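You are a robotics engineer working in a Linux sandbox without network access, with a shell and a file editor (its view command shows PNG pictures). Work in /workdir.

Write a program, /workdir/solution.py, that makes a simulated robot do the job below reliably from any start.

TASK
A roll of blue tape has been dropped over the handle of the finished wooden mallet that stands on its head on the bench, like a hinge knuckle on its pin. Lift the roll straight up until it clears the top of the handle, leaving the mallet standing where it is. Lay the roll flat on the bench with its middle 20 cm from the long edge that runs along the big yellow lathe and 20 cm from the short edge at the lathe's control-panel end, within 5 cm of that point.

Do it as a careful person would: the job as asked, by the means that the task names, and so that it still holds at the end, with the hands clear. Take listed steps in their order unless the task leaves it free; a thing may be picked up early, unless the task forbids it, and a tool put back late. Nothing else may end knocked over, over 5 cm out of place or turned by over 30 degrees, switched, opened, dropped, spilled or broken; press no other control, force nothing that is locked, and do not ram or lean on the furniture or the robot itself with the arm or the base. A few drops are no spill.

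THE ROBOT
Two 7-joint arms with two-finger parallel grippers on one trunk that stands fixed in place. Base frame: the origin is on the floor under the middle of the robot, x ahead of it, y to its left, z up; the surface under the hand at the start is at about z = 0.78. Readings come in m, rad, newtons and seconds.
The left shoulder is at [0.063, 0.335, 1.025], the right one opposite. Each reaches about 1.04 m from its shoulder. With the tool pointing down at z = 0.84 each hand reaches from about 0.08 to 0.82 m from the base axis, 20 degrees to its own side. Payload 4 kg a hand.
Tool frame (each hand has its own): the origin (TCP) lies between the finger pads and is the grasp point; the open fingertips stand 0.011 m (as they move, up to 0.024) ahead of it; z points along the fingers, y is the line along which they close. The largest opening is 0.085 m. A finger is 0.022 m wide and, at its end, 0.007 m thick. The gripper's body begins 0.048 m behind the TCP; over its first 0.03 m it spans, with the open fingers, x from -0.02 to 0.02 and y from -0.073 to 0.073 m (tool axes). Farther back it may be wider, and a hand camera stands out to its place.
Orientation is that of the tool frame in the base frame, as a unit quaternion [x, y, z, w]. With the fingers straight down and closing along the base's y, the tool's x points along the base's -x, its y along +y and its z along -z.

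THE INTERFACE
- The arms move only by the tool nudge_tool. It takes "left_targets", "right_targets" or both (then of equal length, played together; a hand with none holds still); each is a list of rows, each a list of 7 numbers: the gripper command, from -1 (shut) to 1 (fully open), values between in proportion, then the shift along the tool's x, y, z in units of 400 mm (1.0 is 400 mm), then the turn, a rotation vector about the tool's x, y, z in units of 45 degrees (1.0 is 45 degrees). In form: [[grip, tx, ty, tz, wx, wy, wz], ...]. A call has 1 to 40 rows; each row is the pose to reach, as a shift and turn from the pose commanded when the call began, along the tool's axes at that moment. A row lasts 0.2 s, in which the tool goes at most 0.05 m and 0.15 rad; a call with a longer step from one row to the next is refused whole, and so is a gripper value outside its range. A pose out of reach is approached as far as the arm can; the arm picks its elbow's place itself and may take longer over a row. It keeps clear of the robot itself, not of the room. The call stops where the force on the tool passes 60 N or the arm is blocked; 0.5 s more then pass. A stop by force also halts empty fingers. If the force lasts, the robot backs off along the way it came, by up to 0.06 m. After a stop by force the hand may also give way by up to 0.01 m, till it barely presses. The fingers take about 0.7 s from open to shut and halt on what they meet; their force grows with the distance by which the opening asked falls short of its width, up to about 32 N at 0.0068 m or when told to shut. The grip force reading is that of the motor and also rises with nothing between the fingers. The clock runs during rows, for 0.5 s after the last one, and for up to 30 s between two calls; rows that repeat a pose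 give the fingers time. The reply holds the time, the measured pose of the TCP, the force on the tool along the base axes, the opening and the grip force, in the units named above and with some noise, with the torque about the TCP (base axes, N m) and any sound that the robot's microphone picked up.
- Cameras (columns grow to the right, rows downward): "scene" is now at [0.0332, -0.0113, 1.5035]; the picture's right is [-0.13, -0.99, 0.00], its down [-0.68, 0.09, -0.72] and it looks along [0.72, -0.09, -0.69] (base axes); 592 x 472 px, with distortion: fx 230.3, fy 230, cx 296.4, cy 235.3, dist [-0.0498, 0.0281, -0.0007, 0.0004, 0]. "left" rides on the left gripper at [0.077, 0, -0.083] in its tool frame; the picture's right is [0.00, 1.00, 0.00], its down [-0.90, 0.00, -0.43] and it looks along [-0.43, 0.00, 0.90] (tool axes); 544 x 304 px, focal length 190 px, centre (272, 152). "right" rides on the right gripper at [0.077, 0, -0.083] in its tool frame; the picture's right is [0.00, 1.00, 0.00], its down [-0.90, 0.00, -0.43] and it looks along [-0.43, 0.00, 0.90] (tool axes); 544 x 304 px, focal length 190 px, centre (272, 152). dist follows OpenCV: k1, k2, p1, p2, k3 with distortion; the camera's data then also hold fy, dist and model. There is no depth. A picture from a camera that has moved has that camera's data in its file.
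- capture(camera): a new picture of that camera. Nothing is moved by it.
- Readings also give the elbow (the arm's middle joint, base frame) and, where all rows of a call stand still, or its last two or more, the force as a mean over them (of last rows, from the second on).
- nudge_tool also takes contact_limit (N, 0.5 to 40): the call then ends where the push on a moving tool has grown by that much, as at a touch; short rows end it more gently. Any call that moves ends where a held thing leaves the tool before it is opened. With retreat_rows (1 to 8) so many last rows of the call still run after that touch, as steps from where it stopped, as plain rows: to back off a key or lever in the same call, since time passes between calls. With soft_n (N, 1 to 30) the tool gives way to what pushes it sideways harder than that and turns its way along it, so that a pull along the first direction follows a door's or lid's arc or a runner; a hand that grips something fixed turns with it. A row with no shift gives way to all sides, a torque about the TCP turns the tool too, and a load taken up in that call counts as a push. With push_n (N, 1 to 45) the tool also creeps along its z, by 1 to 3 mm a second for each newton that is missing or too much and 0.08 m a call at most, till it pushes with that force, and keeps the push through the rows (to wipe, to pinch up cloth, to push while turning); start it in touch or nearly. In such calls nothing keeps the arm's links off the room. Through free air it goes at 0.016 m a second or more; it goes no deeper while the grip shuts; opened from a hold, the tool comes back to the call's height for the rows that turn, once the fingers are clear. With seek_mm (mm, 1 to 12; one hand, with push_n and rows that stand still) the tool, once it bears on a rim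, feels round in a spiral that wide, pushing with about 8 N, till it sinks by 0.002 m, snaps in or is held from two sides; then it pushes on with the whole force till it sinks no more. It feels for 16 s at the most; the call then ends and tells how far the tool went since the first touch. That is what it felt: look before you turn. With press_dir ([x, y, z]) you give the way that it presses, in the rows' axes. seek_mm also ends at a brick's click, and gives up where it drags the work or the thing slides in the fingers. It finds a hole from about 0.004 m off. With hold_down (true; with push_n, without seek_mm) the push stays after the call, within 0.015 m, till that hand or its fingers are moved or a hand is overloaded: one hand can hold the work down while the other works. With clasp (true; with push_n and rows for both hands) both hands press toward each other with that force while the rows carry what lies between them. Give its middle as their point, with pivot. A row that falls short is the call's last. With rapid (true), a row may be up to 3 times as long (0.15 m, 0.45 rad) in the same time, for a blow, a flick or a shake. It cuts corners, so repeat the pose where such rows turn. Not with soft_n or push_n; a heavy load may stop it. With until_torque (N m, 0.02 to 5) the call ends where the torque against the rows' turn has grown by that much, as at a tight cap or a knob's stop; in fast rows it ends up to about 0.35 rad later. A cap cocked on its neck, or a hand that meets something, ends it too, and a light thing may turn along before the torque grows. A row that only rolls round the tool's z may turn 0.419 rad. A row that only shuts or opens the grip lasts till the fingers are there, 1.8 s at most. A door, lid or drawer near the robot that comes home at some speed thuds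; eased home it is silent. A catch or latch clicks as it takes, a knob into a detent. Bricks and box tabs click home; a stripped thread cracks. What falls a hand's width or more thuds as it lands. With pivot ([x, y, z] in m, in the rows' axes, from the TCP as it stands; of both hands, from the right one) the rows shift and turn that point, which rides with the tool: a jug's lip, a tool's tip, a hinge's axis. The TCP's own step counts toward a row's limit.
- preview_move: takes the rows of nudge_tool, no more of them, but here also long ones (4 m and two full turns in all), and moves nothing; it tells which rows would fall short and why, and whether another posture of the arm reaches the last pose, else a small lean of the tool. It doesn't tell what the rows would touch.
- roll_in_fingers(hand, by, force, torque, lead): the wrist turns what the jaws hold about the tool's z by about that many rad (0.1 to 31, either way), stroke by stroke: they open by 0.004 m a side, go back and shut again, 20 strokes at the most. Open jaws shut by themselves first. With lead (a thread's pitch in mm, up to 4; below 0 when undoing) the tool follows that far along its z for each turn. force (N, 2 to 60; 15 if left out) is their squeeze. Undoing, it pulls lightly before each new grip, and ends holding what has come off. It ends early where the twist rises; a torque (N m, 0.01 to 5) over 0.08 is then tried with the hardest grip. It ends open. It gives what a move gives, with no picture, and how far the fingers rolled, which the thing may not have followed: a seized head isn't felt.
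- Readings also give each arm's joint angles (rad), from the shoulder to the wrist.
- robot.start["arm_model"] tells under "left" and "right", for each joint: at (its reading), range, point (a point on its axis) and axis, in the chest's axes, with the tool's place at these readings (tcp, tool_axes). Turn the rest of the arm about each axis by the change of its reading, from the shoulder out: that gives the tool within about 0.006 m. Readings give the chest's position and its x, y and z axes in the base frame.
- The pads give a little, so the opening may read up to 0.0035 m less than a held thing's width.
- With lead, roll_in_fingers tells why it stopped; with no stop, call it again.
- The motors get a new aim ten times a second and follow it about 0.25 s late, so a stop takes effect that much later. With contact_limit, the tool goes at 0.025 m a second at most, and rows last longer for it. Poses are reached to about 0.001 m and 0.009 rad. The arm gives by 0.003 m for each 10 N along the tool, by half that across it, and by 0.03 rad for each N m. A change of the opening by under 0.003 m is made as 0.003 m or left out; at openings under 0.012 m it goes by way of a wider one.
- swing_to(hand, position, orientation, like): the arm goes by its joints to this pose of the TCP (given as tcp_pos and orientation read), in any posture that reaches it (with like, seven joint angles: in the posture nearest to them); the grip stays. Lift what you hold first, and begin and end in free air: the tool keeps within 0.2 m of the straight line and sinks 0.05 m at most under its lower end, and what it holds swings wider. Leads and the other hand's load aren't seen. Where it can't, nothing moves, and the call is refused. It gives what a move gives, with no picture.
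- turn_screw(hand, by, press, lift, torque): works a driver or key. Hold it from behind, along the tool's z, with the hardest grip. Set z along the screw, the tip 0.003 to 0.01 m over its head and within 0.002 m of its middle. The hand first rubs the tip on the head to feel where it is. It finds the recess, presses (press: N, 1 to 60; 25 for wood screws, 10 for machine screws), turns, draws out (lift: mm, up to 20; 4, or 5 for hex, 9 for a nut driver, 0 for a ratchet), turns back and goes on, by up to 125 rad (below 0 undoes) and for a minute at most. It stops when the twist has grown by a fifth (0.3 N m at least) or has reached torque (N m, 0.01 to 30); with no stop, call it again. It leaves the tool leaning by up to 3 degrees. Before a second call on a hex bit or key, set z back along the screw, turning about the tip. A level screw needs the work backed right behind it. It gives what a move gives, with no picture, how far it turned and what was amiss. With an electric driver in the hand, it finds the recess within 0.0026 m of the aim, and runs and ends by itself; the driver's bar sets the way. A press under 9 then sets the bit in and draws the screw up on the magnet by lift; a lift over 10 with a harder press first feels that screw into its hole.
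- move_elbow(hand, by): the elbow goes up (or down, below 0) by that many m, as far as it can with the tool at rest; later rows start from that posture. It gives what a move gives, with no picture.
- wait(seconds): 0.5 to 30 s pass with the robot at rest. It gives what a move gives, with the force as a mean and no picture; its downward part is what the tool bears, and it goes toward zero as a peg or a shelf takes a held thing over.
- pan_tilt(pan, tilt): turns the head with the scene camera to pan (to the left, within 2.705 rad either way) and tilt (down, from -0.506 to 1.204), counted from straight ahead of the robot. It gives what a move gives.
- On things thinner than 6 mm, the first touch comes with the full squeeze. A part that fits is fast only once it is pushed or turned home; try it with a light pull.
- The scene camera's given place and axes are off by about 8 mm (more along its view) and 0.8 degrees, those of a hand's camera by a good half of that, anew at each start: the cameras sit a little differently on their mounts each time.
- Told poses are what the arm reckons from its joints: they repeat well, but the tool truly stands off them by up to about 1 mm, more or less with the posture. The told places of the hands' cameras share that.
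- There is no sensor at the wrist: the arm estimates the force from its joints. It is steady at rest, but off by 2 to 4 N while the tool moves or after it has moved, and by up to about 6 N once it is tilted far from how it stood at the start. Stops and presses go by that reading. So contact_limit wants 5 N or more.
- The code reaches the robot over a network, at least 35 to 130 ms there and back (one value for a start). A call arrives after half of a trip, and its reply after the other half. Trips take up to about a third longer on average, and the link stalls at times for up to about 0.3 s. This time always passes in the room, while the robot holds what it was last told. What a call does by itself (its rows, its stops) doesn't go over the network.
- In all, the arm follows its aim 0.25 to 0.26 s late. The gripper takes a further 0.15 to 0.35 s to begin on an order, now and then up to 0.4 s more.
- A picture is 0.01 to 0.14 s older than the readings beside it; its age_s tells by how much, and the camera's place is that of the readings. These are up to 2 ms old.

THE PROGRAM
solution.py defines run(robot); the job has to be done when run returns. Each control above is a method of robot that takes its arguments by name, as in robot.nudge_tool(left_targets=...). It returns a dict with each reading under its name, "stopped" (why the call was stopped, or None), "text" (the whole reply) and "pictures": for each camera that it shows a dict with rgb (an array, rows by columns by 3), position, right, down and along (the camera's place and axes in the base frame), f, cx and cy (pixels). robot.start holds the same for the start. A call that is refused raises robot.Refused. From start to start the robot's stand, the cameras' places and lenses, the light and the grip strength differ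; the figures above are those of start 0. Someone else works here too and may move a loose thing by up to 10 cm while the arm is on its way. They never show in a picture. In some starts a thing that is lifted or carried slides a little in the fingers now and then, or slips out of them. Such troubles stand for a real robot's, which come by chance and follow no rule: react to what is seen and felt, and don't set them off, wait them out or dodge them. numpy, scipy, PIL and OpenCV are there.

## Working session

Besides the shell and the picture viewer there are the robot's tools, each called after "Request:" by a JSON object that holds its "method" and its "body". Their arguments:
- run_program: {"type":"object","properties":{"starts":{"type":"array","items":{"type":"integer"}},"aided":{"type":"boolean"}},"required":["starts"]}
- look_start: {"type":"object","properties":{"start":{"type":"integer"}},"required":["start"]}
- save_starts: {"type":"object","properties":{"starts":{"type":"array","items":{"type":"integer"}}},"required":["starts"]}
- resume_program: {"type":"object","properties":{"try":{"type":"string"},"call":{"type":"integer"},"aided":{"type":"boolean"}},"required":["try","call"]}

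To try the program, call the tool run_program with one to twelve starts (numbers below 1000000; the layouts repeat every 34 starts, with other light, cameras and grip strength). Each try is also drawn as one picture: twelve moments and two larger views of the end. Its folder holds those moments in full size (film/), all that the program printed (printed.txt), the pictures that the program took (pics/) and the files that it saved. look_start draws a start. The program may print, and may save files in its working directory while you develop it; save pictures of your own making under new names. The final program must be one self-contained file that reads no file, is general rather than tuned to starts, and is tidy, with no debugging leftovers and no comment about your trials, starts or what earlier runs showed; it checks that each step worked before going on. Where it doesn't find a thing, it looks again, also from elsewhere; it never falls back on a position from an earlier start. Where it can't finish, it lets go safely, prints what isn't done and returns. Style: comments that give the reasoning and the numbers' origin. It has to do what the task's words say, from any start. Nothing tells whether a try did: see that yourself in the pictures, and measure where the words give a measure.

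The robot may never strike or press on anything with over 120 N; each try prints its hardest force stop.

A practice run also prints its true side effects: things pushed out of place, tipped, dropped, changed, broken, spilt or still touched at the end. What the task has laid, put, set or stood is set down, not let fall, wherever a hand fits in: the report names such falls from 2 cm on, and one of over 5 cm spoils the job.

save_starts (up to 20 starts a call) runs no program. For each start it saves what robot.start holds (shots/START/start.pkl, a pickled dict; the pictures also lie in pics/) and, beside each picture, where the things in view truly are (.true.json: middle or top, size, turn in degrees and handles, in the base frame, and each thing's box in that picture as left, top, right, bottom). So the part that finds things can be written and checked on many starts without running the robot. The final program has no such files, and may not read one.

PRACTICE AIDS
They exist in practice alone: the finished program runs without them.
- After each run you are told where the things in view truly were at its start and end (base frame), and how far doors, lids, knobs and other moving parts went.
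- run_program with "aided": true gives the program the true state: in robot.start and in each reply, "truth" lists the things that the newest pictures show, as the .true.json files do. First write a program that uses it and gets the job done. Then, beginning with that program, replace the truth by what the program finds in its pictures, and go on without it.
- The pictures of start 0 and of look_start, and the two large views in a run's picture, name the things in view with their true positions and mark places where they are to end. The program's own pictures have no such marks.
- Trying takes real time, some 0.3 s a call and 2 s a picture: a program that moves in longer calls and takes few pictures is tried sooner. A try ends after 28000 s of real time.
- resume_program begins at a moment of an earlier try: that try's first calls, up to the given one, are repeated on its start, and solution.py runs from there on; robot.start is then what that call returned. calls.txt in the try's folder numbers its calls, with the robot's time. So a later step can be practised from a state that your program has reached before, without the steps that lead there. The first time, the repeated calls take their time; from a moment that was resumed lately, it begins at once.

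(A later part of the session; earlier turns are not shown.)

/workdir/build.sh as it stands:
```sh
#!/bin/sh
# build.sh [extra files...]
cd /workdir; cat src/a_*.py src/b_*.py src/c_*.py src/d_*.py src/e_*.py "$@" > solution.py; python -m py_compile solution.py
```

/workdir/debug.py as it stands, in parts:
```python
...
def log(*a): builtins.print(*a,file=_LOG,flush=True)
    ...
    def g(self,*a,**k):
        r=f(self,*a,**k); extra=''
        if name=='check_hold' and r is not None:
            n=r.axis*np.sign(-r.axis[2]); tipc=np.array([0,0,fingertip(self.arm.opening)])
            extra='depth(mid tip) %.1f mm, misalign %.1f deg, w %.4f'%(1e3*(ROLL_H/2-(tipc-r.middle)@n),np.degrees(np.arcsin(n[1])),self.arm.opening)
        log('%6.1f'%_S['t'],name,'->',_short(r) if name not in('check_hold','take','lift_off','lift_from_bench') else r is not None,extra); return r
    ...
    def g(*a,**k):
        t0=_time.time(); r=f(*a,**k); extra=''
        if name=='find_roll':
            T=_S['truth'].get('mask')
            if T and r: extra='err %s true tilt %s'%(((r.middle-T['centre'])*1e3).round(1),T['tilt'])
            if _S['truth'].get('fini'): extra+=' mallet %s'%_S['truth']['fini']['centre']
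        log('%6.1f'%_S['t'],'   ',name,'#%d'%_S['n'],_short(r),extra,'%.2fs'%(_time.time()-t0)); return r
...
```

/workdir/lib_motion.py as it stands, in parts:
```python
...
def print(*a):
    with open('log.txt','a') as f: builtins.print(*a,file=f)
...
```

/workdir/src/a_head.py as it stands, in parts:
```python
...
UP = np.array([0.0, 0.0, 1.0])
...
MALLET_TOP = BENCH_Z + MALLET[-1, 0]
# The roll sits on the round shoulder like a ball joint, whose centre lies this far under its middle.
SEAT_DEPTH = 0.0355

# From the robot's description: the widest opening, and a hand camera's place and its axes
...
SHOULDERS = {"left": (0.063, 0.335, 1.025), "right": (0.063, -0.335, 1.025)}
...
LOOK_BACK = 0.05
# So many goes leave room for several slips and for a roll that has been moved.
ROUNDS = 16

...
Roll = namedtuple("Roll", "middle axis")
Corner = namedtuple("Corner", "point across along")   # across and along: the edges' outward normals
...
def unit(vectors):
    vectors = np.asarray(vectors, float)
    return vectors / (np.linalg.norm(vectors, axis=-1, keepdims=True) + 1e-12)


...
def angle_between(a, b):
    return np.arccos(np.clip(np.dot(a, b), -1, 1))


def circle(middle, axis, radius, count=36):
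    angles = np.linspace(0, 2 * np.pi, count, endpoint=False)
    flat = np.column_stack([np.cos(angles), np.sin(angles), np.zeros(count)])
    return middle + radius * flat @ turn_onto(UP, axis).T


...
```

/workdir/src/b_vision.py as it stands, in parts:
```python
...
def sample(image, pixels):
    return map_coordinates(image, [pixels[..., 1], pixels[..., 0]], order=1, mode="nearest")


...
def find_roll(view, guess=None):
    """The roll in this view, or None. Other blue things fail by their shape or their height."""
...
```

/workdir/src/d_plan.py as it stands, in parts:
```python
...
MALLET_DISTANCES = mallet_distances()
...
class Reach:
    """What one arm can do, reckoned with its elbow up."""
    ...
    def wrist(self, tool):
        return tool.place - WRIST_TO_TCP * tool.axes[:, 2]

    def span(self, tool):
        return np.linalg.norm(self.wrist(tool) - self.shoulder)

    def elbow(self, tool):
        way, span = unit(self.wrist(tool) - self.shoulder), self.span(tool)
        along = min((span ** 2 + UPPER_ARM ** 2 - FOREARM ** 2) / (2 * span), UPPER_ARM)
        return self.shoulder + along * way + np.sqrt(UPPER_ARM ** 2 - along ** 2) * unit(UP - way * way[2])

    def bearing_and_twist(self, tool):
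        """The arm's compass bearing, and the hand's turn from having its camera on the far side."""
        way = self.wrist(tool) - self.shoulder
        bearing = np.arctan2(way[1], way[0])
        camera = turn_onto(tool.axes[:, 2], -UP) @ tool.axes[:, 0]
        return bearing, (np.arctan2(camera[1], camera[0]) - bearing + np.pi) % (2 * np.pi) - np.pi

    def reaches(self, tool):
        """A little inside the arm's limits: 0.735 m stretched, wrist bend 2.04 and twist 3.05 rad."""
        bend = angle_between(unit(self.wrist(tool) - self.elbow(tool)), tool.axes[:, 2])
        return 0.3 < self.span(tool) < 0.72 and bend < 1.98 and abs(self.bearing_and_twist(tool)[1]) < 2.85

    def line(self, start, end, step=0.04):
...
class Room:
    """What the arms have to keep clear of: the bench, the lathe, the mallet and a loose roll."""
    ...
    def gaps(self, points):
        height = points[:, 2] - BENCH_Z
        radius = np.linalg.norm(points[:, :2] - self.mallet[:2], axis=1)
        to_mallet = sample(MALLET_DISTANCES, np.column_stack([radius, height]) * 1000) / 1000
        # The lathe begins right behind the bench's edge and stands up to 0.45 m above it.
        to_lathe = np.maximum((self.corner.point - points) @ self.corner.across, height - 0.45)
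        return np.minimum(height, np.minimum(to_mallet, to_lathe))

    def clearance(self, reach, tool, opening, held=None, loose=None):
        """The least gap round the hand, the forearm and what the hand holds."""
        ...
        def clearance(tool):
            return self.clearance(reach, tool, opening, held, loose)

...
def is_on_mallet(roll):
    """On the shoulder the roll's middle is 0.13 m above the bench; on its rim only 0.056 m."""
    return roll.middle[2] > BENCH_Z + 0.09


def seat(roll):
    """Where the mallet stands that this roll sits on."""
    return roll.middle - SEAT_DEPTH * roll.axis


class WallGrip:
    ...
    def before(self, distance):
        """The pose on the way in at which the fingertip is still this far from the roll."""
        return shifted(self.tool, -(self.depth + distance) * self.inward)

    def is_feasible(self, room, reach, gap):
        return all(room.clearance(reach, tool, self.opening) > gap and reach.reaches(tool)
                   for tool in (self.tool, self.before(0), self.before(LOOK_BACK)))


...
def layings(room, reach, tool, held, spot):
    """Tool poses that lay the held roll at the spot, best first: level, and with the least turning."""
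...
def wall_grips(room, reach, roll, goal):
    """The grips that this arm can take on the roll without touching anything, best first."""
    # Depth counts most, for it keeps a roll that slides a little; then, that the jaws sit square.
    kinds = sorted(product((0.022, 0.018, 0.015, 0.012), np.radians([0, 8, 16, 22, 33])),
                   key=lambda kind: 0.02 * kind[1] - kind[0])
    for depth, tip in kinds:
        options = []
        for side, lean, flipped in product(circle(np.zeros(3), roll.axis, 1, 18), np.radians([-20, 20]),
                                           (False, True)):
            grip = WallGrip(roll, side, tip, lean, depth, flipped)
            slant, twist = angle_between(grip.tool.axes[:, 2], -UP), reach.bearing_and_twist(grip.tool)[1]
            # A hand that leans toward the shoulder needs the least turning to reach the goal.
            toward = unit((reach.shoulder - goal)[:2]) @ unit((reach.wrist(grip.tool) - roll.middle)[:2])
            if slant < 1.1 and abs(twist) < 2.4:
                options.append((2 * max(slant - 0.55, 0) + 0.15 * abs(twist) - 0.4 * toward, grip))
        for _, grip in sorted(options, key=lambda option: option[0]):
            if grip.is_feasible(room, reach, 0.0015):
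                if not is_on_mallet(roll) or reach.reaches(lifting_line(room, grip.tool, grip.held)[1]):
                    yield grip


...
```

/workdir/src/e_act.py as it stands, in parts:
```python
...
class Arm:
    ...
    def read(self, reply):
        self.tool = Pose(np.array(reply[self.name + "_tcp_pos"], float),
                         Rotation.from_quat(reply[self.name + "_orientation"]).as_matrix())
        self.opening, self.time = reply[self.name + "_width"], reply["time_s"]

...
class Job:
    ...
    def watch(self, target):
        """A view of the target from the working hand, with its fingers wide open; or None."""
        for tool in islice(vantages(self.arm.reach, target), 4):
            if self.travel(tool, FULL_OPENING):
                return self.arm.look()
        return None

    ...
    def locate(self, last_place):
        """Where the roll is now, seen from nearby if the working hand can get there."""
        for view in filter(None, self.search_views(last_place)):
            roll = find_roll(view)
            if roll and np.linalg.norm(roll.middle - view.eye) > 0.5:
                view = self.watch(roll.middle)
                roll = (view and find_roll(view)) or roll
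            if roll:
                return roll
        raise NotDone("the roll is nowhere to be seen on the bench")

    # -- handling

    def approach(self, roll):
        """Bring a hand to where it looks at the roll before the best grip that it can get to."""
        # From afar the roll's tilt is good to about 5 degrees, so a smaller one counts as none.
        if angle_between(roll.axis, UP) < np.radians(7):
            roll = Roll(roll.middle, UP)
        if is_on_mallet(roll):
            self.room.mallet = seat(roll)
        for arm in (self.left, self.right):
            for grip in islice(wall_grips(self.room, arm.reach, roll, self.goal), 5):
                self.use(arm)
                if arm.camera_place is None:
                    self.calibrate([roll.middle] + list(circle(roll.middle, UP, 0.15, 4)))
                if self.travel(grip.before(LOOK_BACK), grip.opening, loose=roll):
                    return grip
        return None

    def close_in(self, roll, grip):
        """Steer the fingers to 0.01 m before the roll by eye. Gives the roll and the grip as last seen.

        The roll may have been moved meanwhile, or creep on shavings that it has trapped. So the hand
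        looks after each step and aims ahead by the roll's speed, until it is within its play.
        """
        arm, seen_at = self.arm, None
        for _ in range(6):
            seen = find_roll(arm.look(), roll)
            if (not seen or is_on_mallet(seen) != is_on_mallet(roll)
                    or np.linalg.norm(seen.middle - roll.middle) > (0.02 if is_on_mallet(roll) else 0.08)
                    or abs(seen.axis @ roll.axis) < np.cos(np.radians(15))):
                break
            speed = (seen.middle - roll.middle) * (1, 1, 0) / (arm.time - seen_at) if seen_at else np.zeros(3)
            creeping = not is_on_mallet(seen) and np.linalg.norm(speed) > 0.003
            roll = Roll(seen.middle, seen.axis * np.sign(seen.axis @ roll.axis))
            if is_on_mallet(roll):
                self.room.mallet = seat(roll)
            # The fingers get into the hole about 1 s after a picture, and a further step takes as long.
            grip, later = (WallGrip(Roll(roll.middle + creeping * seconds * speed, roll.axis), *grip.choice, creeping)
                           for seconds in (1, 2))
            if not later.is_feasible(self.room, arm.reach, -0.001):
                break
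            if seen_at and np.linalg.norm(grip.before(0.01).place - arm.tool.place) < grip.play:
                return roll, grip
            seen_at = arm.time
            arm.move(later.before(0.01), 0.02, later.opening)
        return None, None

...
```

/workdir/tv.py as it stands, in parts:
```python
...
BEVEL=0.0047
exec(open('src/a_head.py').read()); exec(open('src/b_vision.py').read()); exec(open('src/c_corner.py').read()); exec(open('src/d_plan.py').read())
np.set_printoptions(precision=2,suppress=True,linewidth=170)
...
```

View /workdir/pics/z0.png

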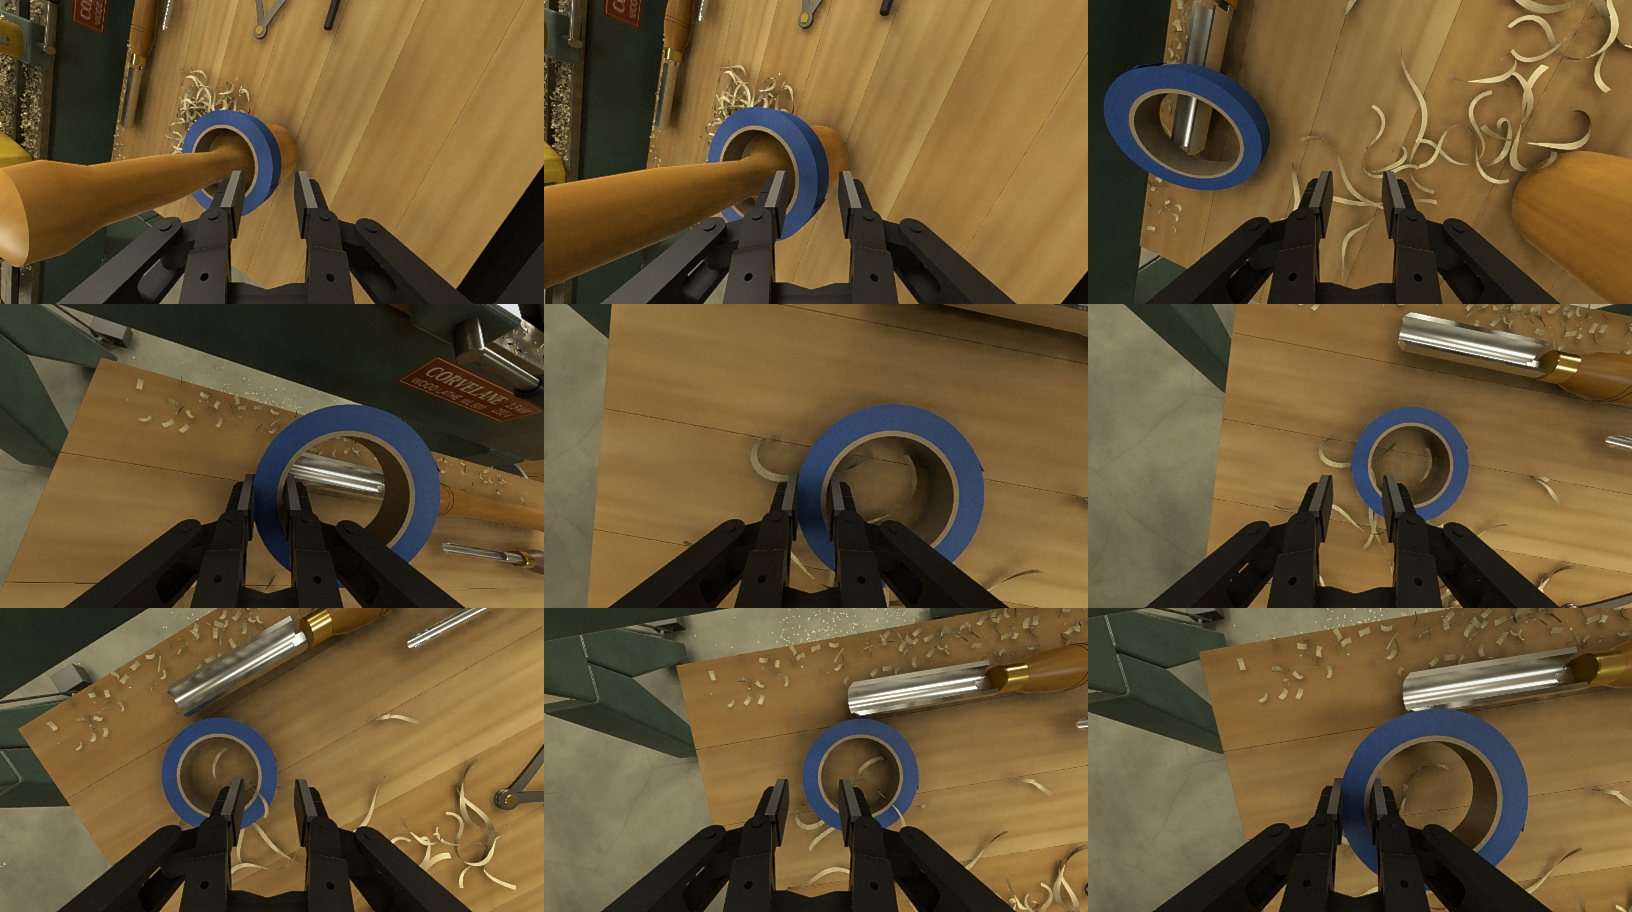

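```bash
cd /workdir; python - <<'E'
def sub(p,a,b):
    s=open(p).read(); assert s.count(a)==1,(p,a,s.count(a)); open(p,'w').write(s.replace(a,b))
h='src/a_head.py'; d='src/d_plan.py'; e='src/e_act.py'
sub(h,'''# The roll sits on the round shoulder like a ball joint, whose centre lies this far under its middle.
SEAT_DEPTH = 0.0355
''','''# The roll sits on the round shoulder like a ball joint, whose centre lies this far under the roll's
# middle and this high above the bench.
SEAT_DEPTH, SEAT_HEIGHT = 0.0355, 0.0945
''')
sub(h,'ROUNDS = 16','ROUNDS = 20')
sub(d,'''    def reaches(self, tool):
        """A little inside the arm's limits: 0.735 m stretched, wrist bend 2.04 and twist 3.05 rad."""
        bend = angle_between(unit(self.wrist(tool) - self.elbow(tool)), tool.axes[:, 2])
        return 0.3 < self.span(tool) < 0.72 and bend < 1.98 and abs(self.bearing_and_twist(tool)[1]) < 2.85
''','''    def reaches(self, tool, spare=0.0):
        """A little inside the arm's limits: 0.735 m stretched, wrist bend 2.04 and twist 3.05 rad.

        spare: how far the hand has to be able to shift from there, which bends the wrist by 5 rad a metre.
        """
        bend = angle_between(unit(self.wrist(tool) - self.elbow(tool)), tool.axes[:, 2])
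        return (0.3 + spare < self.span(tool) < 0.722 - spare and bend < 1.99 - 5 * spare
                and abs(self.bearing_and_twist(tool)[1]) < 2.85)
''')
sub(d,'''        to_mallet = sample(MALLET_DISTANCES, np.column_stack([radius, height]) * 1000) / 1000
''','''        on_mallet = np.column_stack([radius, points[:, 2] - self.mallet[2] + SEAT_HEIGHT])
        to_mallet = sample(MALLET_DISTANCES, on_mallet * 1000) / 1000
''')
sub(d,'''def seat(roll):''','''def levelled(roll, error_degrees):
    """The roll, taken as level if it tilts by less than sight can tell."""
    return Roll(roll.middle, UP) if abs(roll.axis[2]) > np.cos(np.radians(error_degrees)) else roll


def seat(roll):''')
sub(d,'''    def is_feasible(self, room, reach, gap):
        return all(room.clearance(reach, tool, self.opening) > gap and reach.reaches(tool)
                   for tool in (self.tool, self.before(0), self.before(LOOK_BACK)))
''','''    def is_feasible(self, room, reach, gap=0.0, spare=0.0):
        return all(reach.reaches(tool, spare) and room.clearance(reach, tool, self.opening) > gap
                   for tool in (self.tool, self.before(0), self.before(0.02), self.before(LOOK_BACK)))
''')
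sub(d,'''    for depth, tip in kinds:
        options = []
        for side, lean, flipped in product(circle(np.zeros(3), roll.axis, 1, 18), np.radians([-20, 20]),
                                           (False, True)):
''','''    # A roll that has fallen far from the shoulder is reached with a steeper lean.
    leans = np.radians([-20, 20] if is_on_mallet(roll) else [-20, 20, -35, 35, -50, 50])
    for depth, tip in kinds:
        options = []
        for side, lean, flipped in product(circle(np.zeros(3), roll.axis, 1, 18), leans, (False, True)):
''')
sub(d,'''                options.append((2 * max(slant - 0.55, 0) + 0.15 * abs(twist) - 0.4 * toward, grip))
''','''                options.append((2 * max(slant - 0.55, 0) + abs(lean) + 0.15 * abs(twist) - 0.4 * toward, grip))
''')
sub(d,'''            if grip.is_feasible(room, reach, 0.0015):
''','''            # The margins leave room for what a closer look will correct.
            if grip.is_feasible(room, reach, 0.0015, 0.015):
''')
sub(e,'''            if roll and np.linalg.norm(roll.middle - view.eye) > 0.5:
                view = self.watch(roll.middle)
                roll = (view and find_roll(view)) or roll
            if roll:
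                return roll
''','''            if roll and np.linalg.norm(roll.middle - view.eye) > 0.5:
                nearer = self.watch(roll.middle)
                again = nearer and find_roll(nearer)
                roll, view = (again, nearer) if again else (roll, view)
            if roll:
                # From afar, a roll seen nearly end on may seem to lean the mirrored way.
                return levelled(roll, 3 if np.linalg.norm(roll.middle - view.eye) < 0.24 else 24)
''')
sub(e,'''        # From afar the roll's tilt is good to about 5 degrees, so a smaller one counts as none.
        if angle_between(roll.axis, UP) < np.radians(7):
            roll = Roll(roll.middle, UP)
''','')
sub(e,'''                    or abs(seen.axis @ roll.axis) < np.cos(np.radians(15))):''','''                    or abs(seen.axis @ roll.axis) < np.cos(np.radians(6 if is_on_mallet(roll) else 12))):''')
sub(e,'''            roll = Roll(seen.middle, seen.axis * np.sign(seen.axis @ roll.axis))
''','''            roll = levelled(Roll(seen.middle, seen.axis * np.sign(seen.axis @ roll.axis)), 3)
''')
sub(e,"later.is_feasible(self.room, arm.reach, -0.001)","later.is_feasible(self.room, arm.reach)")
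E
cat tv.py; cat > t9.py <<'E'
from tv import *
import time
for mx,my in((0.53,-0.07),(0.58,-0.07),(0.53,-0.02),(0.58,-0.02)):
    goal=np.array([mx+0.22,my+0.045,0.78]); corner=Corner(goal+(0.2,0.2,0),np.array([1.,0,0]),np.array([0,1.,0]))
    room=Room(corner,np.array([mx,my,0.8745])); reach=Reach(SHOULDERS['left'])
    def desc(g): return 'side %.0f tip %.0f lean %.0f d %.3f flip %d'%(np.degrees(np.arctan2(g.choice[0][1],g.choice[0][0])),*np.degrees(g.choice[1:3]),*g.choice[3:])
    t=time.time(); g=next(wall_grips(room,reach,Roll(np.array([mx,my,0.91]),UP),goal)); print(mx,my,desc(g),round(time.time()-t,2),[round(room.clearance(reach,p,g.opening),4) for p in (g.tool,g.before(0),g.before(0.02),g.before(0.05))])
mx,my=0.58,-0.07
goal=np.array([mx+0.22,my+0.045,0.78]); corner=Corner(goal+(0.2,0.2,0),np.array([1.,0,0]),np.array([0,1.,0])); room=Room(corner,np.array([mx,my,0.8745]))
for y in np.arange(0.13,-0.5,-0.1):
    row=[]
    for x in np.arange(0.38,0.97,0.07):
        if np.hypot(x-mx,y-my)<0.103: row.append('    mallet   '); continue
        for n in('left','right'):
            t=time.time(); g=next(wall_grips(room,Reach(SHOULDERS[n]),Roll(np.array([x,y,0.7925]),UP),goal),None)
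            if g: break
        lay=g and next(layings(room,Reach(SHOULDERS[n]),g.tool,g.held,goal),None)
        row.append('%s%3.0f/%2.0f/%2.0f %s '%(n[0],*np.degrees(g.choice[2:0:-1]),g.depth*1e3,'+' if lay else '-') if g else '    none     ')
    print('%.2f'%y,*row)
E
python t9.py
```

```text
import pickle,time,sys,glob,os
BEVEL=0.0047
exec(open('src/a_head.py').read()); exec(open('src/b_vision.py').read()); exec(open('src/c_corner.py').read()); exec(open('src/d_plan.py').read())
np.set_printoptions(precision=2,suppress=True,linewidth=170)
def toolof(L,h='left'): return Pose(np.array(L[h+'_tcp_pos']),Rotation.from_quat(L[h+'_orientation']).as_matrix())
def cal(s):
    st=pickle.load(open(f'shots/{s}/start.pkl','rb'))
    return find_camera_place([View(st['pictures']['left']),View(pickle.load(open(f'runs/007_start{s}/cal_open.pkl','rb'))['pic'])])
def get(run,t,e):
    d=pickle.load(open(f'runs/{run}/{t}.pkl','rb')); L=d['last']
    T=[x for x in d['truth'] if x['name'][:4]=='mask']
    return View(d['pic']).mount(toolof(L),e,L['left_width']),(T[0] if T else None)
0.53 -0.07 side -160 tip 22 lean -20 d 0.015 flip 0 1.43 [np.float64(0.0018), np.float64(0.0076), np.float64(0.0133), np.float64(0.0231)]
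0.58 -0.07 side -140 tip 22 lean -20 d 0.015 flip 0 1.46 [np.float64(0.0018), np.float64(0.0076), np.float64(0.0133), np.float64(0.0231)]
0.53 -0.02 side -140 tip 22 lean -20 d 0.015 flip 0 1.44 [np.float64(0.0018), np.float64(0.0076), np.float64(0.0133), np.float64(0.0231)]
0.58 -0.02 side -140 tip 22 lean -20 d 0.015 flip 0 1.33 [np.float64(0.0018), np.float64(0.0076), np.float64(0.0133), np.float64(0.0231)]
0.13 l-20/ 0/22 +  l-20/ 0/22 +  l-20/ 0/22 +  l 20/ 0/22 +  l 20/ 0/22 +  l 20/ 0/22 +  l 20/ 0/22 +  l 35/ 0/22 +  l 50/ 0/22 + 
0.03 l-20/ 0/22 +  l-20/ 0/22 +  l-20/ 0/22 +      mallet    l 20/ 0/22 +  l-20/ 0/22 +  l 20/ 0/22 +  l 35/ 0/22 +  l 50/ 0/22 + 
-0.07 l-20/ 0/22 +  l-20/ 0/22 +      mallet        mallet        mallet    l 20/ 0/22 +  l 35/ 0/22 +  l-50/ 0/22 +  l 50/16/12 + 
-0.17 l-20/ 0/22 +  l-20/ 0/22 +  l-20/ 0/22 +      mallet    l-20/ 0/22 +  l 35/ 0/22 +  l 50/ 0/22 +  l-50/ 0/15 +  r-50/ 0/22 + 
-0.27 l-20/ 0/22 +  l-20/ 0/22 +  l-20/ 0/22 +  l-20/ 0/22 +  l-35/ 0/22 +  l-50/ 0/22 +  r-20/ 0/22 +  r-20/ 0/22 +  r 35/ 0/22 + 
-0.37 l-20/ 0/22 +  l-20/ 0/22 +  l-35/ 0/22 +  l-35/ 0/22 +  l-50/ 0/22 +  l-50/16/12 +  r-20/ 0/22 +  r 20/ 0/22 +  r-35/ 0/22 + 
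-0.47 l-35/ 0/22 +  l-50/ 0/22 +  l-50/ 0/22 +  l-50/ 8/18 +  r-20/ 0/22 +  r-20/ 0/22 +  r-20/ 0/22 +  r-35/ 0/22 +  r 35/ 0/22 + 
```

```bash
cd /workdir; python - <<'E'
def sub(p,a,b):
    s=open(p).read(); assert s.count(a)==1,(p,a,s.count(a)); open(p,'w').write(s.replace(a,b))
d='src/d_plan.py'
sub(d,'''    # A roll that has fallen far from the shoulder is reached with a steeper lean.
    leans = np.radians([-20, 20] if is_on_mallet(roll) else [-20, 20, -35, 35, -50, 50])
    for depth, tip in kinds:
''','''    for depth, tip in kinds:
        # A roll that has fallen far from the shoulder is reached with a steeper lean.
        leans = np.radians([-20, 20] if tip or is_on_mallet(roll) else [-20, 20, -35, 35, -50, 50])
''')
E
./build.sh debug.py
cat > summ.py <<'E'
import sys,glob,re
for d in sorted(glob.glob('runs/%s_start*'%sys.argv[1]),key=lambda s:int(s.split('start')[1])):
    L=open(d+'/log.txt').read().split('\n'); out=[]
    for l in L:
        t=l[:6].strip()
        if ' approach ->' in l: out.append('A[%s]'%(re.sub(r'Grip\(|\)|side |tip |lean |d 0\.0|flip ','',l.split('-> ')[1]).strip()))
        elif ' take ->' in l: out.append('T+' if 'True' in l else 'T-')
        elif 'check_hold -> True' in l: out.append('h'+l.split('tip) ')[1].split(' ')[0])
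        elif 'held thing left' in l: out.append('LOST@%s z%s'%(t,l.split('] w')[0].split(', ')[-1]))
        elif 'lies_in_place' in l: out.append('in' if 'True' in l else 'OUT')
        elif ' lay ->' in l: out.append('L+' if 'True' in l else 'L-')
        elif 'REFUSED' in l: out.append(l[:80])
        elif 'stopped' in l and 'force on the tool' not in l: out.append('STOP@'+t)
    print(d[5:],' '.join(out))
E
```

```text
(no output)
```

Request:
{"method": "run_program", "body": {"starts": [5,13,14,15,16,17,18,19,20,21,22,23], "aided": true}}

```text
start 5: the program ran to its end; ended at 98 s after 65 calls; force stops 0; side effects: none; picture: runs/013_start5/film.png
truly, at the start (base frame, m): masking tape middle [0.58, -0.07, 0.91], turned -90.0 degrees; turning bench top [0.76, -0.445, 0.78], turned -90.0 degrees; finished carving mallet middle [0.58, -0.07, 0.92], turned -90.0 degrees
truly, at the end (base frame, m): masking tape middle [0.799, -0.026, 0.793], turned -92.0 degrees; turning bench top [0.76, -0.445, 0.78], turned -90.0 degrees; finished carving mallet middle [0.576, -0.072, 0.92], turned -87.0 degrees; tool rest lock lever middle [1.034, -0.1, 0.981], turned to 0.0 degrees (shut 0.0, open 90.0); tool rest middle [1.106, -0.097, 1.098], turned to -0.0 degrees (shut -25.0, open 25.0); tool rest post middle [1.093, -0.1, 0.993], slid to -0.0 (shut -0.024, open 0.025); stop button middle [1.084, 0.232, 1.085], slid to -0.0 (shut 0.0, open 0.004); banjo lock lever middle [1.023, -0.19, 0.895], turned to -0.0 degrees (shut 0.0, open 50.0)
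truly, parts that move: tool rest lock lever turns from 0 (shut) to 90 (open) degrees: 0 at the start, 0 to 0 on the way, 0 at the end; tool rest turns from -25 (shut) to 25 (open) degrees: 0 at the start, 0 to 0 on the way, -0 at the end; tool rest post slides from -24 (shut) to 25 (open) mm: -0 at the start, -0 to -0 on the way, -0 at the end; direction knob turns from -30 (shut) to 30 (open) degrees: -30 at the start, -30 to -30 on the way, -30 at the end; stop button slides from 0 (shut) to 4 (open) mm: -0 at the start, -0 to -0 on the way, -0 at the end; banjo lock lever turns from 0 (shut) to 50 (open) degrees: -0 at the start, -0 to -0 on the way, -0 at the end; caliper leg turns from 0 (shut) to 45 (open) degrees: 0 at the start, 0 to 0 on the way, 0 at the end; left bench drawer slides from 0 (shut) to 340 (open) mm: 0 at the start, 0 to 0 on the way, 0 at the end
The roll has slipped from the fingers; looking for it.
The roll lies flat at its place.

start 13: the program ran to its end; ended at 77 s after 53 calls; force stops 0; side effects: none; picture: runs/013_start13/film.png
truly, at the start (base frame, m): masking tape middle [0.58, -0.07, 0.91], turned -90.0 degrees; turning bench top [0.76, -0.445, 0.78], turned -90.0 degrees; finished carving mallet middle [0.58, -0.07, 0.92], turned -90.0 degrees
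truly, at the end (base frame, m): masking tape middle [0.796, -0.024, 0.793], turned -125.0 degrees; turning bench top [0.76, -0.445, 0.78], turned -90.0 degrees; finished carving mallet middle [0.58, -0.07, 0.92], turned -90.0 degrees; tool rest lock lever middle [1.034, -0.1, 0.981], turned to -0.0 degrees (shut 0.0, open 90.0); tool rest middle [1.106, -0.097, 1.098], turned to 0.0 degrees (shut -25.0, open 25.0); tool rest post middle [1.093, -0.1, 0.993], slid to -0.0 (shut -0.024, open 0.025); stop button middle [1.084, 0.232, 1.085], slid to -0.0 (shut 0.0, open 0.004); banjo lock lever middle [1.023, -0.19, 0.895], turned to -0.0 degrees (shut 0.0, open 50.0)
truly, parts that move: tool rest lock lever turns from 0 (shut) to 90 (open) degrees: 0 at the start, 0 to 0 on the way, -0 at the end; tool rest turns from -25 (shut) to 25 (open) degrees: 0 at the start, 0 to 0 on the way, 0 at the end; tool rest post slides from -24 (shut) to 25 (open) mm: -0 at the start, -0 to -0 on the way, -0 at the end; direction knob turns from -30 (shut) to 30 (open) degrees: -30 at the start, -30 to -30 on the way, -30 at the end; stop button slides from 0 (shut) to 4 (open) mm: -0 at the start, -0 to -0 on the way, -0 at the end; banjo lock lever turns from 0 (shut) to 50 (open) degrees: -0 at the start, -0 to -0 on the way, -0 at the end; start button slides from 0 (shut) to 4 (open) mm: -0 at the start, -0 to -0 on the way, -0 at the end; caliper leg turns from 0 (shut) to 45 (open) degrees: 0 at the start, 0 to 0 on the way, 0 at the end
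The roll lies flat at its place.

start 14: the program ran to its end; ended at 86 s after 64 calls; force stops 0; side effects: none; picture: runs/013_start14/film.png
truly, at the start (base frame, m): masking tape middle [0.53, -0.02, 0.91], turned -90.0 degrees; turning bench top [0.71, -0.395, 0.78], turned -90.0 degrees; finished carving mallet middle [0.53, -0.02, 0.92], turned -90.0 degrees
truly, at the end (base frame, m): masking tape middle [0.742, 0.027, 0.792], turned -75.0 degrees; turning bench top [0.71, -0.395, 0.78], turned -90.0 degrees; finished carving mallet middle [0.53, -0.02, 0.92], turned -90.0 degrees; tool rest lock lever middle [0.984, -0.05, 0.981], turned to 0.0 degrees (shut 0.0, open 90.0); tool rest middle [1.056, -0.047, 1.098], turned to 0.0 degrees (shut -25.0, open 25.0); tool rest post middle [1.043, -0.05, 0.993], slid to -0.0 (shut -0.024, open 0.025); direction knob middle [1.018, 0.292, 1.187], turned to -30.0 degrees (shut -30.0, open 30.0); stop button middle [1.034, 0.282, 1.085], slid to -0.0 (shut 0.0, open 0.004); banjo lock lever middle [0.973, -0.14, 0.895], turned to -0.0 degrees (shut 0.0, open 50.0); coarse sanding block middle [0.53, -0.49, 0.795], turned -94.0 degrees
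truly, parts that move: tool rest lock lever turns from 0 (shut) to 90 (open) degrees: 0 at the start, 0 to 0 on the way, 0 at the end; tool rest turns from -25 (shut) to 25 (open) degrees: 0 at the start, 0 to 0 on the way, 0 at the end; tool rest post slides from -24 (shut) to 25 (open) mm: -0 at the start, -0 to -0 on the way, -0 at the end; banjo lock lever turns from 0 (shut) to 50 (open) degrees: -0 at the start, -0 to -0 on the way, -0 at the end; caliper leg turns from 0 (shut) to 45 (open) degrees: 0 at the start, 0 to 0 on the way, 0 at the end; left bench drawer slides from 0 (shut) to 340 (open) mm: 0 at the start, 0 to 0 on the way, 0 at the end; tool rest banjo slides from -30 (shut) to 70 (open) mm: -0 at the start, -0 to -0 on the way, 0 at the end; belt cover hand nut turns from 0 (shut) to 360 (open) degrees: 0 at the start, 0 to 0 on the way, 0 at the end
The roll has slipped from the fingers; looking for it.
The roll lies flat at its place.

start 15: the program ran to its end; ended at 58 s after 36 calls; force stops 0; side effects: none; picture: runs/013_start15/film.png
truly, at the start (base frame, m): masking tape middle [0.58, -0.02, 0.91], turned -90.0 degrees; turning bench top [0.76, -0.395, 0.78], turned -90.0 degrees; finished carving mallet middle [0.58, -0.02, 0.92], turned -90.0 degrees
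truly, at the end (base frame, m): masking tape middle [0.826, 0.034, 0.793], turned -99.0 degrees; turning bench top [0.76, -0.395, 0.78], turned -90.0 degrees; finished carving mallet middle [0.58, -0.02, 0.92], turned -90.0 degrees; tool rest lock lever middle [1.034, -0.05, 0.981], turned to 0.0 degrees (shut 0.0, open 90.0); tool rest middle [1.106, -0.047, 1.098], turned to 0.0 degrees (shut -25.0, open 25.0); tool rest post middle [1.093, -0.05, 0.993], slid to -0.0 (shut -0.024, open 0.025); stop button middle [1.084, 0.282, 1.085], slid to -0.0 (shut 0.0, open 0.004); banjo lock lever middle [1.023, -0.14, 0.895], turned to -0.0 degrees (shut 0.0, open 50.0)
truly, parts that move: tool rest lock lever turns from 0 (shut) to 90 (open) degrees: 0 at the start, 0 to 0 on the way, 0 at the end; tool rest turns from -25 (shut) to 25 (open) degrees: 0 at the start, 0 to 0 on the way, 0 at the end; tool rest post slides from -24 (shut) to 25 (open) mm: -0 at the start, -0 to -0 on the way, -0 at the end; banjo lock lever turns from 0 (shut) to 50 (open) degrees: -0 at the start, -0 to -0 on the way, -0 at the end; caliper leg turns from 0 (shut) to 45 (open) degrees: 0 at the start, 0 to 0 on the way, 0 at the end; left bench drawer slides from 0 (shut) to 340 (open) mm: 0 at the start, 0 to 0 on the way, 0 at the end; tool rest banjo slides from -30 (shut) to 70 (open) mm: -0 at the start, -0 to -0 on the way, -0 at the end; belt cover hand nut turns from 0 (shut) to 360 (open) degrees: 0 at the start, 0 to 0 on the way, 0 at the end
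The roll lies flat at its place.

start 16: the program ran to its end; ended at 56 s after 36 calls; force stops 0; side effects: none; picture: runs/013_start16/film.png
truly, at the start (base frame, m): masking tape middle [0.53, -0.07, 0.91], turned -90.0 degrees; turning bench top [0.71, -0.445, 0.78], turned -90.0 degrees; finished carving mallet middle [0.53, -0.07, 0.92], turned -90.0 degrees
truly, at the end (base frame, m): masking tape middle [0.738, -0.031, 0.794], turned -96.0 degrees; turning bench top [0.71, -0.445, 0.78], turned -90.0 degrees; finished carving mallet middle [0.529, -0.071, 0.92], turned -91.0 degrees; tool rest lock lever middle [0.984, -0.1, 0.981], turned to 0.0 degrees (shut 0.0, open 90.0); tool rest middle [1.056, -0.097, 1.098], turned to -0.0 degrees (shut -25.0, open 25.0); tool rest post middle [1.043, -0.1, 0.993], slid to -0.0 (shut -0.024, open 0.025); stop button middle [1.034, 0.232, 1.085], slid to -0.0 (shut 0.0, open 0.004); banjo lock lever middle [0.973, -0.19, 0.895], turned to -0.0 degrees (shut 0.0, open 50.0); coarse sanding block middle [0.53, -0.54, 0.795], turned -94.0 degrees; centre punch middle [0.517, -0.328, 0.786], turned -86.0 degrees
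truly, parts that move: tool rest lock lever turns from 0 (shut) to 90 (open) degrees: 0 at the start, 0 to 0 on the way, 0 at the end; tool rest turns from -25 (shut) to 25 (open) degrees: 0 at the start, 0 to 0 on the way, -0 at the end; tool rest post slides from -24 (shut) to 25 (open) mm: -0 at the start, -0 to -0 on the way, -0 at the end; banjo lock lever turns from 0 (shut) to 50 (open) degrees: -0 at the start, -0 to -0 on the way, -0 at the end; caliper leg turns from 0 (shut) to 45 (open) degrees: 0 at the start, 0 to 0 on the way, 0 at the end; left bench drawer slides from 0 (shut) to 340 (open) mm: 0 at the start, 0 to 0 on the way, 0 at the end; tool rest banjo slides from -30 (shut) to 70 (open) mm: -0 at the start, -0 to -0 on the way, -0 at the end; belt cover hand nut turns from 0 (shut) to 360 (open) degrees: 0 at the start, 0 to 0 on the way, 0 at the end
The roll lies flat at its place.

start 17: the program ran to its end; ended at 86 s after 64 calls; force stops 0; side effects: none; picture: runs/013_start17/film.png
truly, at the start (base frame, m): masking tape middle [0.58, -0.07, 0.91], turned -90.0 degrees; turning bench top [0.76, -0.445, 0.78], turned -90.0 degrees; finished carving mallet middle [0.58, -0.07, 0.92], turned -90.0 degrees
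truly, at the end (base frame, m): masking tape middle [0.795, -0.022, 0.792], turned -86.0 degrees; turning bench top [0.76, -0.445, 0.78], turned -90.0 degrees; finished carving mallet middle [0.58, -0.07, 0.92], turned -90.0 degrees; tool rest lock lever middle [1.034, -0.1, 0.981], turned to 0.0 degrees (shut 0.0, open 90.0); tool rest middle [1.106, -0.097, 1.098], turned to 0.0 degrees (shut -25.0, open 25.0); tool rest post middle [1.093, -0.1, 0.993], slid to -0.0 (shut -0.024, open 0.025); direction knob middle [1.068, 0.242, 1.187], turned to -30.0 degrees (shut -30.0, open 30.0); stop button middle [1.084, 0.232, 1.085], slid to -0.0 (shut 0.0, open 0.004); banjo lock lever middle [1.023, -0.19, 0.895], turned to -0.0 degrees (shut 0.0, open 50.0)
truly, parts that move: tool rest lock lever turns from 0 (shut) to 90 (open) degrees: 0 at the start, 0 to 0 on the way, 0 at the end; tool rest turns from -25 (shut) to 25 (open) degrees: 0 at the start, 0 to 0 on the way, 0 at the end; tool rest post slides from -24 (shut) to 25 (open) mm: -0 at the start, -0 to -0 on the way, -0 at the end; direction knob turns from -30 (shut) to 30 (open) degrees: -30 at the start, -30 to -30 on the way, -30 at the end; banjo lock lever turns from 0 (shut) to 50 (open) degrees: -0 at the start, -0 to -0 on the way, -0 at the end; caliper leg turns from 0 (shut) to 45 (open) degrees: 0 at the start, 0 to 0 on the way, 0 at the end; left bench drawer slides from 0 (shut) to 340 (open) mm: 0 at the start, 0 to 0 on the way, 0 at the end; tool rest banjo slides from -30 (shut) to 70 (open) mm: -0 at the start, -0 to -0 on the way, -0 at the end
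The roll has slipped from the fingers; looking for it.
The roll lies flat at its place.

start 18: the program ran to its end; ended at 50 s after 32 calls; force stops 0; side effects: none; picture: runs/013_start18/film.png
truly, at the start (base frame, m): masking tape middle [0.53, -0.02, 0.91], turned -90.0 degrees; turning bench top [0.71, -0.395, 0.78], turned -90.0 degrees; finished carving mallet middle [0.53, -0.02, 0.92], turned -90.0 degrees
truly, at the end (base frame, m): masking tape middle [0.751, 0.036, 0.793], turned -94.0 degrees; turning bench top [0.71, -0.395, 0.78], turned -90.0 degrees; finished carving mallet middle [0.531, -0.02, 0.92], turned -90.0 degrees; tool rest lock lever middle [0.984, -0.05, 0.981], turned to 0.0 degrees (shut 0.0, open 90.0); tool rest middle [1.056, -0.047, 1.098], turned to 0.0 degrees (shut -25.0, open 25.0); tool rest post middle [1.043, -0.05, 0.993], slid to -0.0 (shut -0.024, open 0.025); direction knob middle [1.018, 0.292, 1.187], turned to -30.0 degrees (shut -30.0, open 30.0); stop button middle [1.034, 0.282, 1.085], slid to -0.0 (shut 0.0, open 0.004); banjo lock lever middle [0.973, -0.14, 0.895], turned to -0.0 degrees (shut 0.0, open 50.0); coarse sanding block middle [0.53, -0.49, 0.795], turned -94.0 degrees; start button middle [1.034, 0.335, 1.085], slid to -0.0 (shut 0.0, open 0.004)
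truly, parts that move: caliper leg turns from 0 (shut) to 45 (open) degrees: 0 at the start, 0 to 0 on the way, 0 at the end; tool rest lock lever turns from 0 (shut) to 90 (open) degrees: 0 at the start, 0 to 0 on the way, 0 at the end; tool rest turns from -25 (shut) to 25 (open) degrees: 0 at the start, 0 to 0 on the way, 0 at the end; tool rest post slides from -24 (shut) to 25 (open) mm: -0 at the start, -0 to -0 on the way, -0 at the end; banjo lock lever turns from 0 (shut) to 50 (open) degrees: -0 at the start, -0 to -0 on the way, -0 at the end; direction knob turns from -30 (shut) to 30 (open) degrees: -30 at the start, -30 to -30 on the way, -30 at the end; stop button slides from 0 (shut) to 4 (open) mm: -0 at the start, -0 to -0 on the way, -0 at the end; left bench drawer slides from 0 (shut) to 340 (open) mm: 0 at the start, 0 to 0 on the way, 0 at the end
The roll lies flat at its place.

start 19: the program ran to its end; ended at 92 s after 74 calls; force stops 0; side effects: none; picture: runs/013_start19/film.png
truly, at the start (base frame, m): masking tape middle [0.58, -0.02, 0.91], turned -90.0 degrees; turning bench top [0.76, -0.395, 0.78], turned -90.0 degrees; finished carving mallet middle [0.58, -0.02, 0.92], turned -90.0 degrees
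truly, at the end (base frame, m): masking tape middle [0.798, 0.029, 0.793], turned -72.0 degrees; turning bench top [0.76, -0.395, 0.78], turned -90.0 degrees; finished carving mallet middle [0.58, -0.02, 0.92], turned -90.0 degrees; tool rest lock lever middle [1.034, -0.05, 0.981], turned to 0.0 degrees (shut 0.0, open 90.0); tool rest middle [1.106, -0.047, 1.098], turned to 0.0 degrees (shut -25.0, open 25.0); tool rest post middle [1.093, -0.05, 0.993], slid to -0.0 (shut -0.024, open 0.025); direction knob middle [1.068, 0.292, 1.187], turned to -30.0 degrees (shut -30.0, open 30.0); stop button middle [1.084, 0.282, 1.085], slid to -0.0 (shut 0.0, open 0.004); banjo lock lever middle [1.023, -0.14, 0.895], turned to -0.0 degrees (shut 0.0, open 50.0)
truly, parts that move: tool rest lock lever turns from 0 (shut) to 90 (open) degrees: 0 at the start, 0 to 0 on the way, 0 at the end; tool rest turns from -25 (shut) to 25 (open) degrees: 0 at the start, 0 to 0 on the way, 0 at the end; tool rest post slides from -24 (shut) to 25 (open) mm: -0 at the start, -0 to -0 on the way, -0 at the end; direction knob turns from -30 (shut) to 30 (open) degrees: -30 at the start, -30 to -30 on the way, -30 at the end; banjo lock lever turns from 0 (shut) to 50 (open) degrees: -0 at the start, -0 to -0 on the way, -0 at the end; stop button slides from 0 (shut) to 4 (open) mm: -0 at the start, -0 to -0 on the way, -0 at the end; start button slides from 0 (shut) to 4 (open) mm: -0 at the start, -0 to -0 on the way, -0 at the end; caliper leg turns from 0 (shut) to 45 (open) degrees: 0 at the start, 0 to 0 on the way, 0 at the end
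The roll lies flat at its place.

start 20: the program ran to its end; ended at 54 s after 32 calls; force stops 0; side effects: none; picture: runs/013_start20/film.png
truly, at the start (base frame, m): masking tape middle [0.58, -0.07, 0.91], turned -90.0 degrees; turning bench top [0.76, -0.445, 0.78], turned -90.0 degrees; finished carving mallet middle [0.58, -0.07, 0.92], turned -90.0 degrees
truly, at the end (base frame, m): masking tape middle [0.797, -0.021, 0.793], turned -90.0 degrees; turning bench top [0.76, -0.445, 0.78], turned -90.0 degrees; finished carving mallet middle [0.581, -0.07, 0.92], turned -90.0 degrees; tool rest lock lever middle [1.034, -0.1, 0.981], turned to 0.0 degrees (shut 0.0, open 90.0); tool rest middle [1.106, -0.097, 1.098], turned to 0.0 degrees (shut -25.0, open 25.0); tool rest post middle [1.093, -0.1, 0.993], slid to -0.0 (shut -0.024, open 0.025); direction knob middle [1.068, 0.242, 1.187], turned to -30.0 degrees (shut -30.0, open 30.0); stop button middle [1.084, 0.232, 1.085], slid to -0.0 (shut 0.0, open 0.004); banjo lock lever middle [1.023, -0.19, 0.895], turned to -0.0 degrees (shut 0.0, open 50.0); start button middle [1.084, 0.285, 1.085], slid to -0.0 (shut 0.0, open 0.004)
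truly, parts that move: tool rest lock lever turns from 0 (shut) to 90 (open) degrees: 0 at the start, 0 to 0 on the way, 0 at the end; tool rest turns from -25 (shut) to 25 (open) degrees: 0 at the start, 0 to 0 on the way, 0 at the end; tool rest post slides from -24 (shut) to 25 (open) mm: -0 at the start, -0 to -0 on the way, -0 at the end; direction knob turns from -30 (shut) to 30 (open) degrees: -30 at the start, -30 to -30 on the way, -30 at the end; stop button slides from 0 (shut) to 4 (open) mm: -0 at the start, -0 to -0 on the way, -0 at the end; banjo lock lever turns from 0 (shut) to 50 (open) degrees: -0 at the start, -0 to -0 on the way, -0 at the end; start button slides from 0 (shut) to 4 (open) mm: -0 at the start, -0 to -0 on the way, -0 at the end; belt cover hand nut turns from 0 (shut) to 360 (open) degrees: 0 at the start, 0 to 0 on the way, 0 at the end
The roll lies flat at its place.

start 21: the program ran to its end; ended at 48 s after 32 calls; force stops 0; side effects: none; picture: runs/013_start21/film.png
truly, at the start (base frame, m): masking tape middle [0.53, -0.02, 0.91], turned -90.0 degrees; turning bench top [0.71, -0.395, 0.78], turned -90.0 degrees; finished carving mallet middle [0.53, -0.02, 0.92], turned -90.0 degrees
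truly, at the end (base frame, m): masking tape middle [0.741, 0.024, 0.794], turned -90.0 degrees; turning bench top [0.71, -0.395, 0.78], turned -90.0 degrees; finished carving mallet middle [0.53, -0.02, 0.92], turned -90.0 degrees; tool rest lock lever middle [0.984, -0.05, 0.981], turned to 0.0 degrees (shut 0.0, open 90.0); tool rest middle [1.056, -0.047, 1.098], turned to -0.0 degrees (shut -25.0, open 25.0); tool rest post middle [1.043, -0.05, 0.993], slid to -0.0 (shut -0.024, open 0.025); direction knob middle [1.018, 0.292, 1.187], turned to -30.0 degrees (shut -30.0, open 30.0); stop button middle [1.034, 0.282, 1.085], slid to -0.0 (shut 0.0, open 0.004); banjo lock lever middle [0.973, -0.14, 0.895], turned to -0.0 degrees (shut 0.0, open 50.0); coarse sanding block middle [0.53, -0.49, 0.795], turned -94.0 degrees
truly, parts that move: tool rest lock lever turns from 0 (shut) to 90 (open) degrees: 0 at the start, 0 to 0 on the way, 0 at the end; tool rest turns from -25 (shut) to 25 (open) degrees: 0 at the start, 0 to 0 on the way, -0 at the end; tool rest post slides from -24 (shut) to 25 (open) mm: -0 at the start, -0 to -0 on the way, -0 at the end; direction knob turns from -30 (shut) to 30 (open) degrees: -30 at the start, -30 to -30 on the way, -30 at the end; stop button slides from 0 (shut) to 4 (open) mm: -0 at the start, -0 to -0 on the way, -0 at the end; banjo lock lever turns from 0 (shut) to 50 (open) degrees: -0 at the start, -0 to -0 on the way, -0 at the end; start button slides from 0 (shut) to 4 (open) mm: -0 at the start, -0 to -0 on the way, -0 at the end; caliper leg turns from 0 (shut) to 45 (open) degrees: 0 at the start, 0 to 0 on the way, 0 at the end
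The roll lies flat at its place.

start 22: the program ran to its end; ended at 68 s after 51 calls; force stops 0; side effects: none; picture: runs/013_start22/film.png
truly, at the start (base frame, m): masking tape middle [0.58, -0.02, 0.91], turned -90.0 degrees; turning bench top [0.76, -0.395, 0.78], turned -90.0 degrees; finished carving mallet middle [0.58, -0.02, 0.92], turned -90.0 degrees
truly, at the end (base frame, m): masking tape middle [0.793, 0.029, 0.792], turned -73.0 degrees; turning bench top [0.76, -0.395, 0.78], turned -90.0 degrees; finished carving mallet middle [0.58, -0.02, 0.92], turned -90.0 degrees; tool rest lock lever middle [1.034, -0.05, 0.981], turned to -0.0 degrees (shut 0.0, open 90.0); tool rest middle [1.106, -0.047, 1.098], turned to 0.0 degrees (shut -25.0, open 25.0); tool rest post middle [1.093, -0.05, 0.993], slid to -0.0 (shut -0.024, open 0.025); direction knob middle [1.068, 0.292, 1.187], turned to -30.0 degrees (shut -30.0, open 30.0); stop button middle [1.084, 0.282, 1.085], slid to -0.0 (shut 0.0, open 0.004); banjo lock lever middle [1.023, -0.14, 0.895], turned to -0.0 degrees (shut 0.0, open 50.0)
truly, parts that move: tool rest lock lever turns from 0 (shut) to 90 (open) degrees: 0 at the start, 0 to 0 on the way, -0 at the end; tool rest turns from -25 (shut) to 25 (open) degrees: 0 at the start, 0 to 0 on the way, 0 at the end; tool rest post slides from -24 (shut) to 25 (open) mm: -0 at the start, -0 to -0 on the way, -0 at the end; direction knob turns from -30 (shut) to 30 (open) degrees: -30 at the start, -30 to -30 on the way, -30 at the end; stop button slides from 0 (shut) to 4 (open) mm: -0 at the start, -0 to -0 on the way, -0 at the end; banjo lock lever turns from 0 (shut) to 50 (open) degrees: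 -0 at the start, -0 to -0 on the way, -0 at the end; start button slides from 0 (shut) to 4 (open) mm: -0 at the start, -0 to -0 on the way, -0 at the end; belt cover hand nut turns from 0 (shut) to 360 (open) degrees: 0 at the start, 0 to 0 on the way, 0 at the end
The roll lies flat at its place.

start 23: the program ran to its end; ended at 56 s after 36 calls; force stops 0; side effects: none; picture: runs/013_start23/film.png
truly, at the start (base frame, m): masking tape middle [0.58, -0.07, 0.91], turned -90.0 degrees; turning bench top [0.76, -0.445, 0.78], turned -90.0 degrees; finished carving mallet middle [0.58, -0.07, 0.92], turned -90.0 degrees
truly, at the end (base frame, m): masking tape middle [0.793, -0.025, 0.793], turned -88.0 degrees; turning bench top [0.76, -0.445, 0.78], turned -90.0 degrees; finished carving mallet middle [0.58, -0.07, 0.92], turned -90.0 degrees; tool rest lock lever middle [1.034, -0.1, 0.981], turned to 0.0 degrees (shut 0.0, open 90.0); tool rest middle [1.106, -0.097, 1.098], turned to 0.0 degrees (shut -25.0, open 25.0); tool rest post middle [1.093, -0.1, 0.993], slid to -0.0 (shut -0.024, open 0.025); direction knob middle [1.068, 0.242, 1.187], turned to -30.0 degrees (shut -30.0, open 30.0); stop button middle [1.084, 0.232, 1.085], slid to -0.0 (shut 0.0, open 0.004); banjo lock lever middle [1.023, -0.19, 0.895], turned to -0.0 degrees (shut 0.0, open 50.0)
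truly, parts that move: tool rest lock lever turns from 0 (shut) to 90 (open) degrees: 0 at the start, 0 to 0 on the way, 0 at the end; tool rest turns from -25 (shut) to 25 (open) degrees: 0 at the start, 0 to 0 on the way, 0 at the end; tool rest post slides from -24 (shut) to 25 (open) mm: -0 at the start, -0 to -0 on the way, -0 at the end; direction knob turns from -30 (shut) to 30 (open) degrees: -30 at the start, -30 to -30 on the way, -30 at the end; stop button slides from 0 (shut) to 4 (open) mm: -0 at the start, -0 to -0 on the way, -0 at the end; banjo lock lever turns from 0 (shut) to 50 (open) degrees: -0 at the start, -0 to -0 on the way, -0 at the end; start button slides from 0 (shut) to 4 (open) mm: -0 at the start, -0 to -0 on the way, -0 at the end; caliper leg turns from 0 (shut) to 45 (open) degrees: 0 at the start, 0 to 0 on the way, 0 at the end
The roll lies flat at its place.
```

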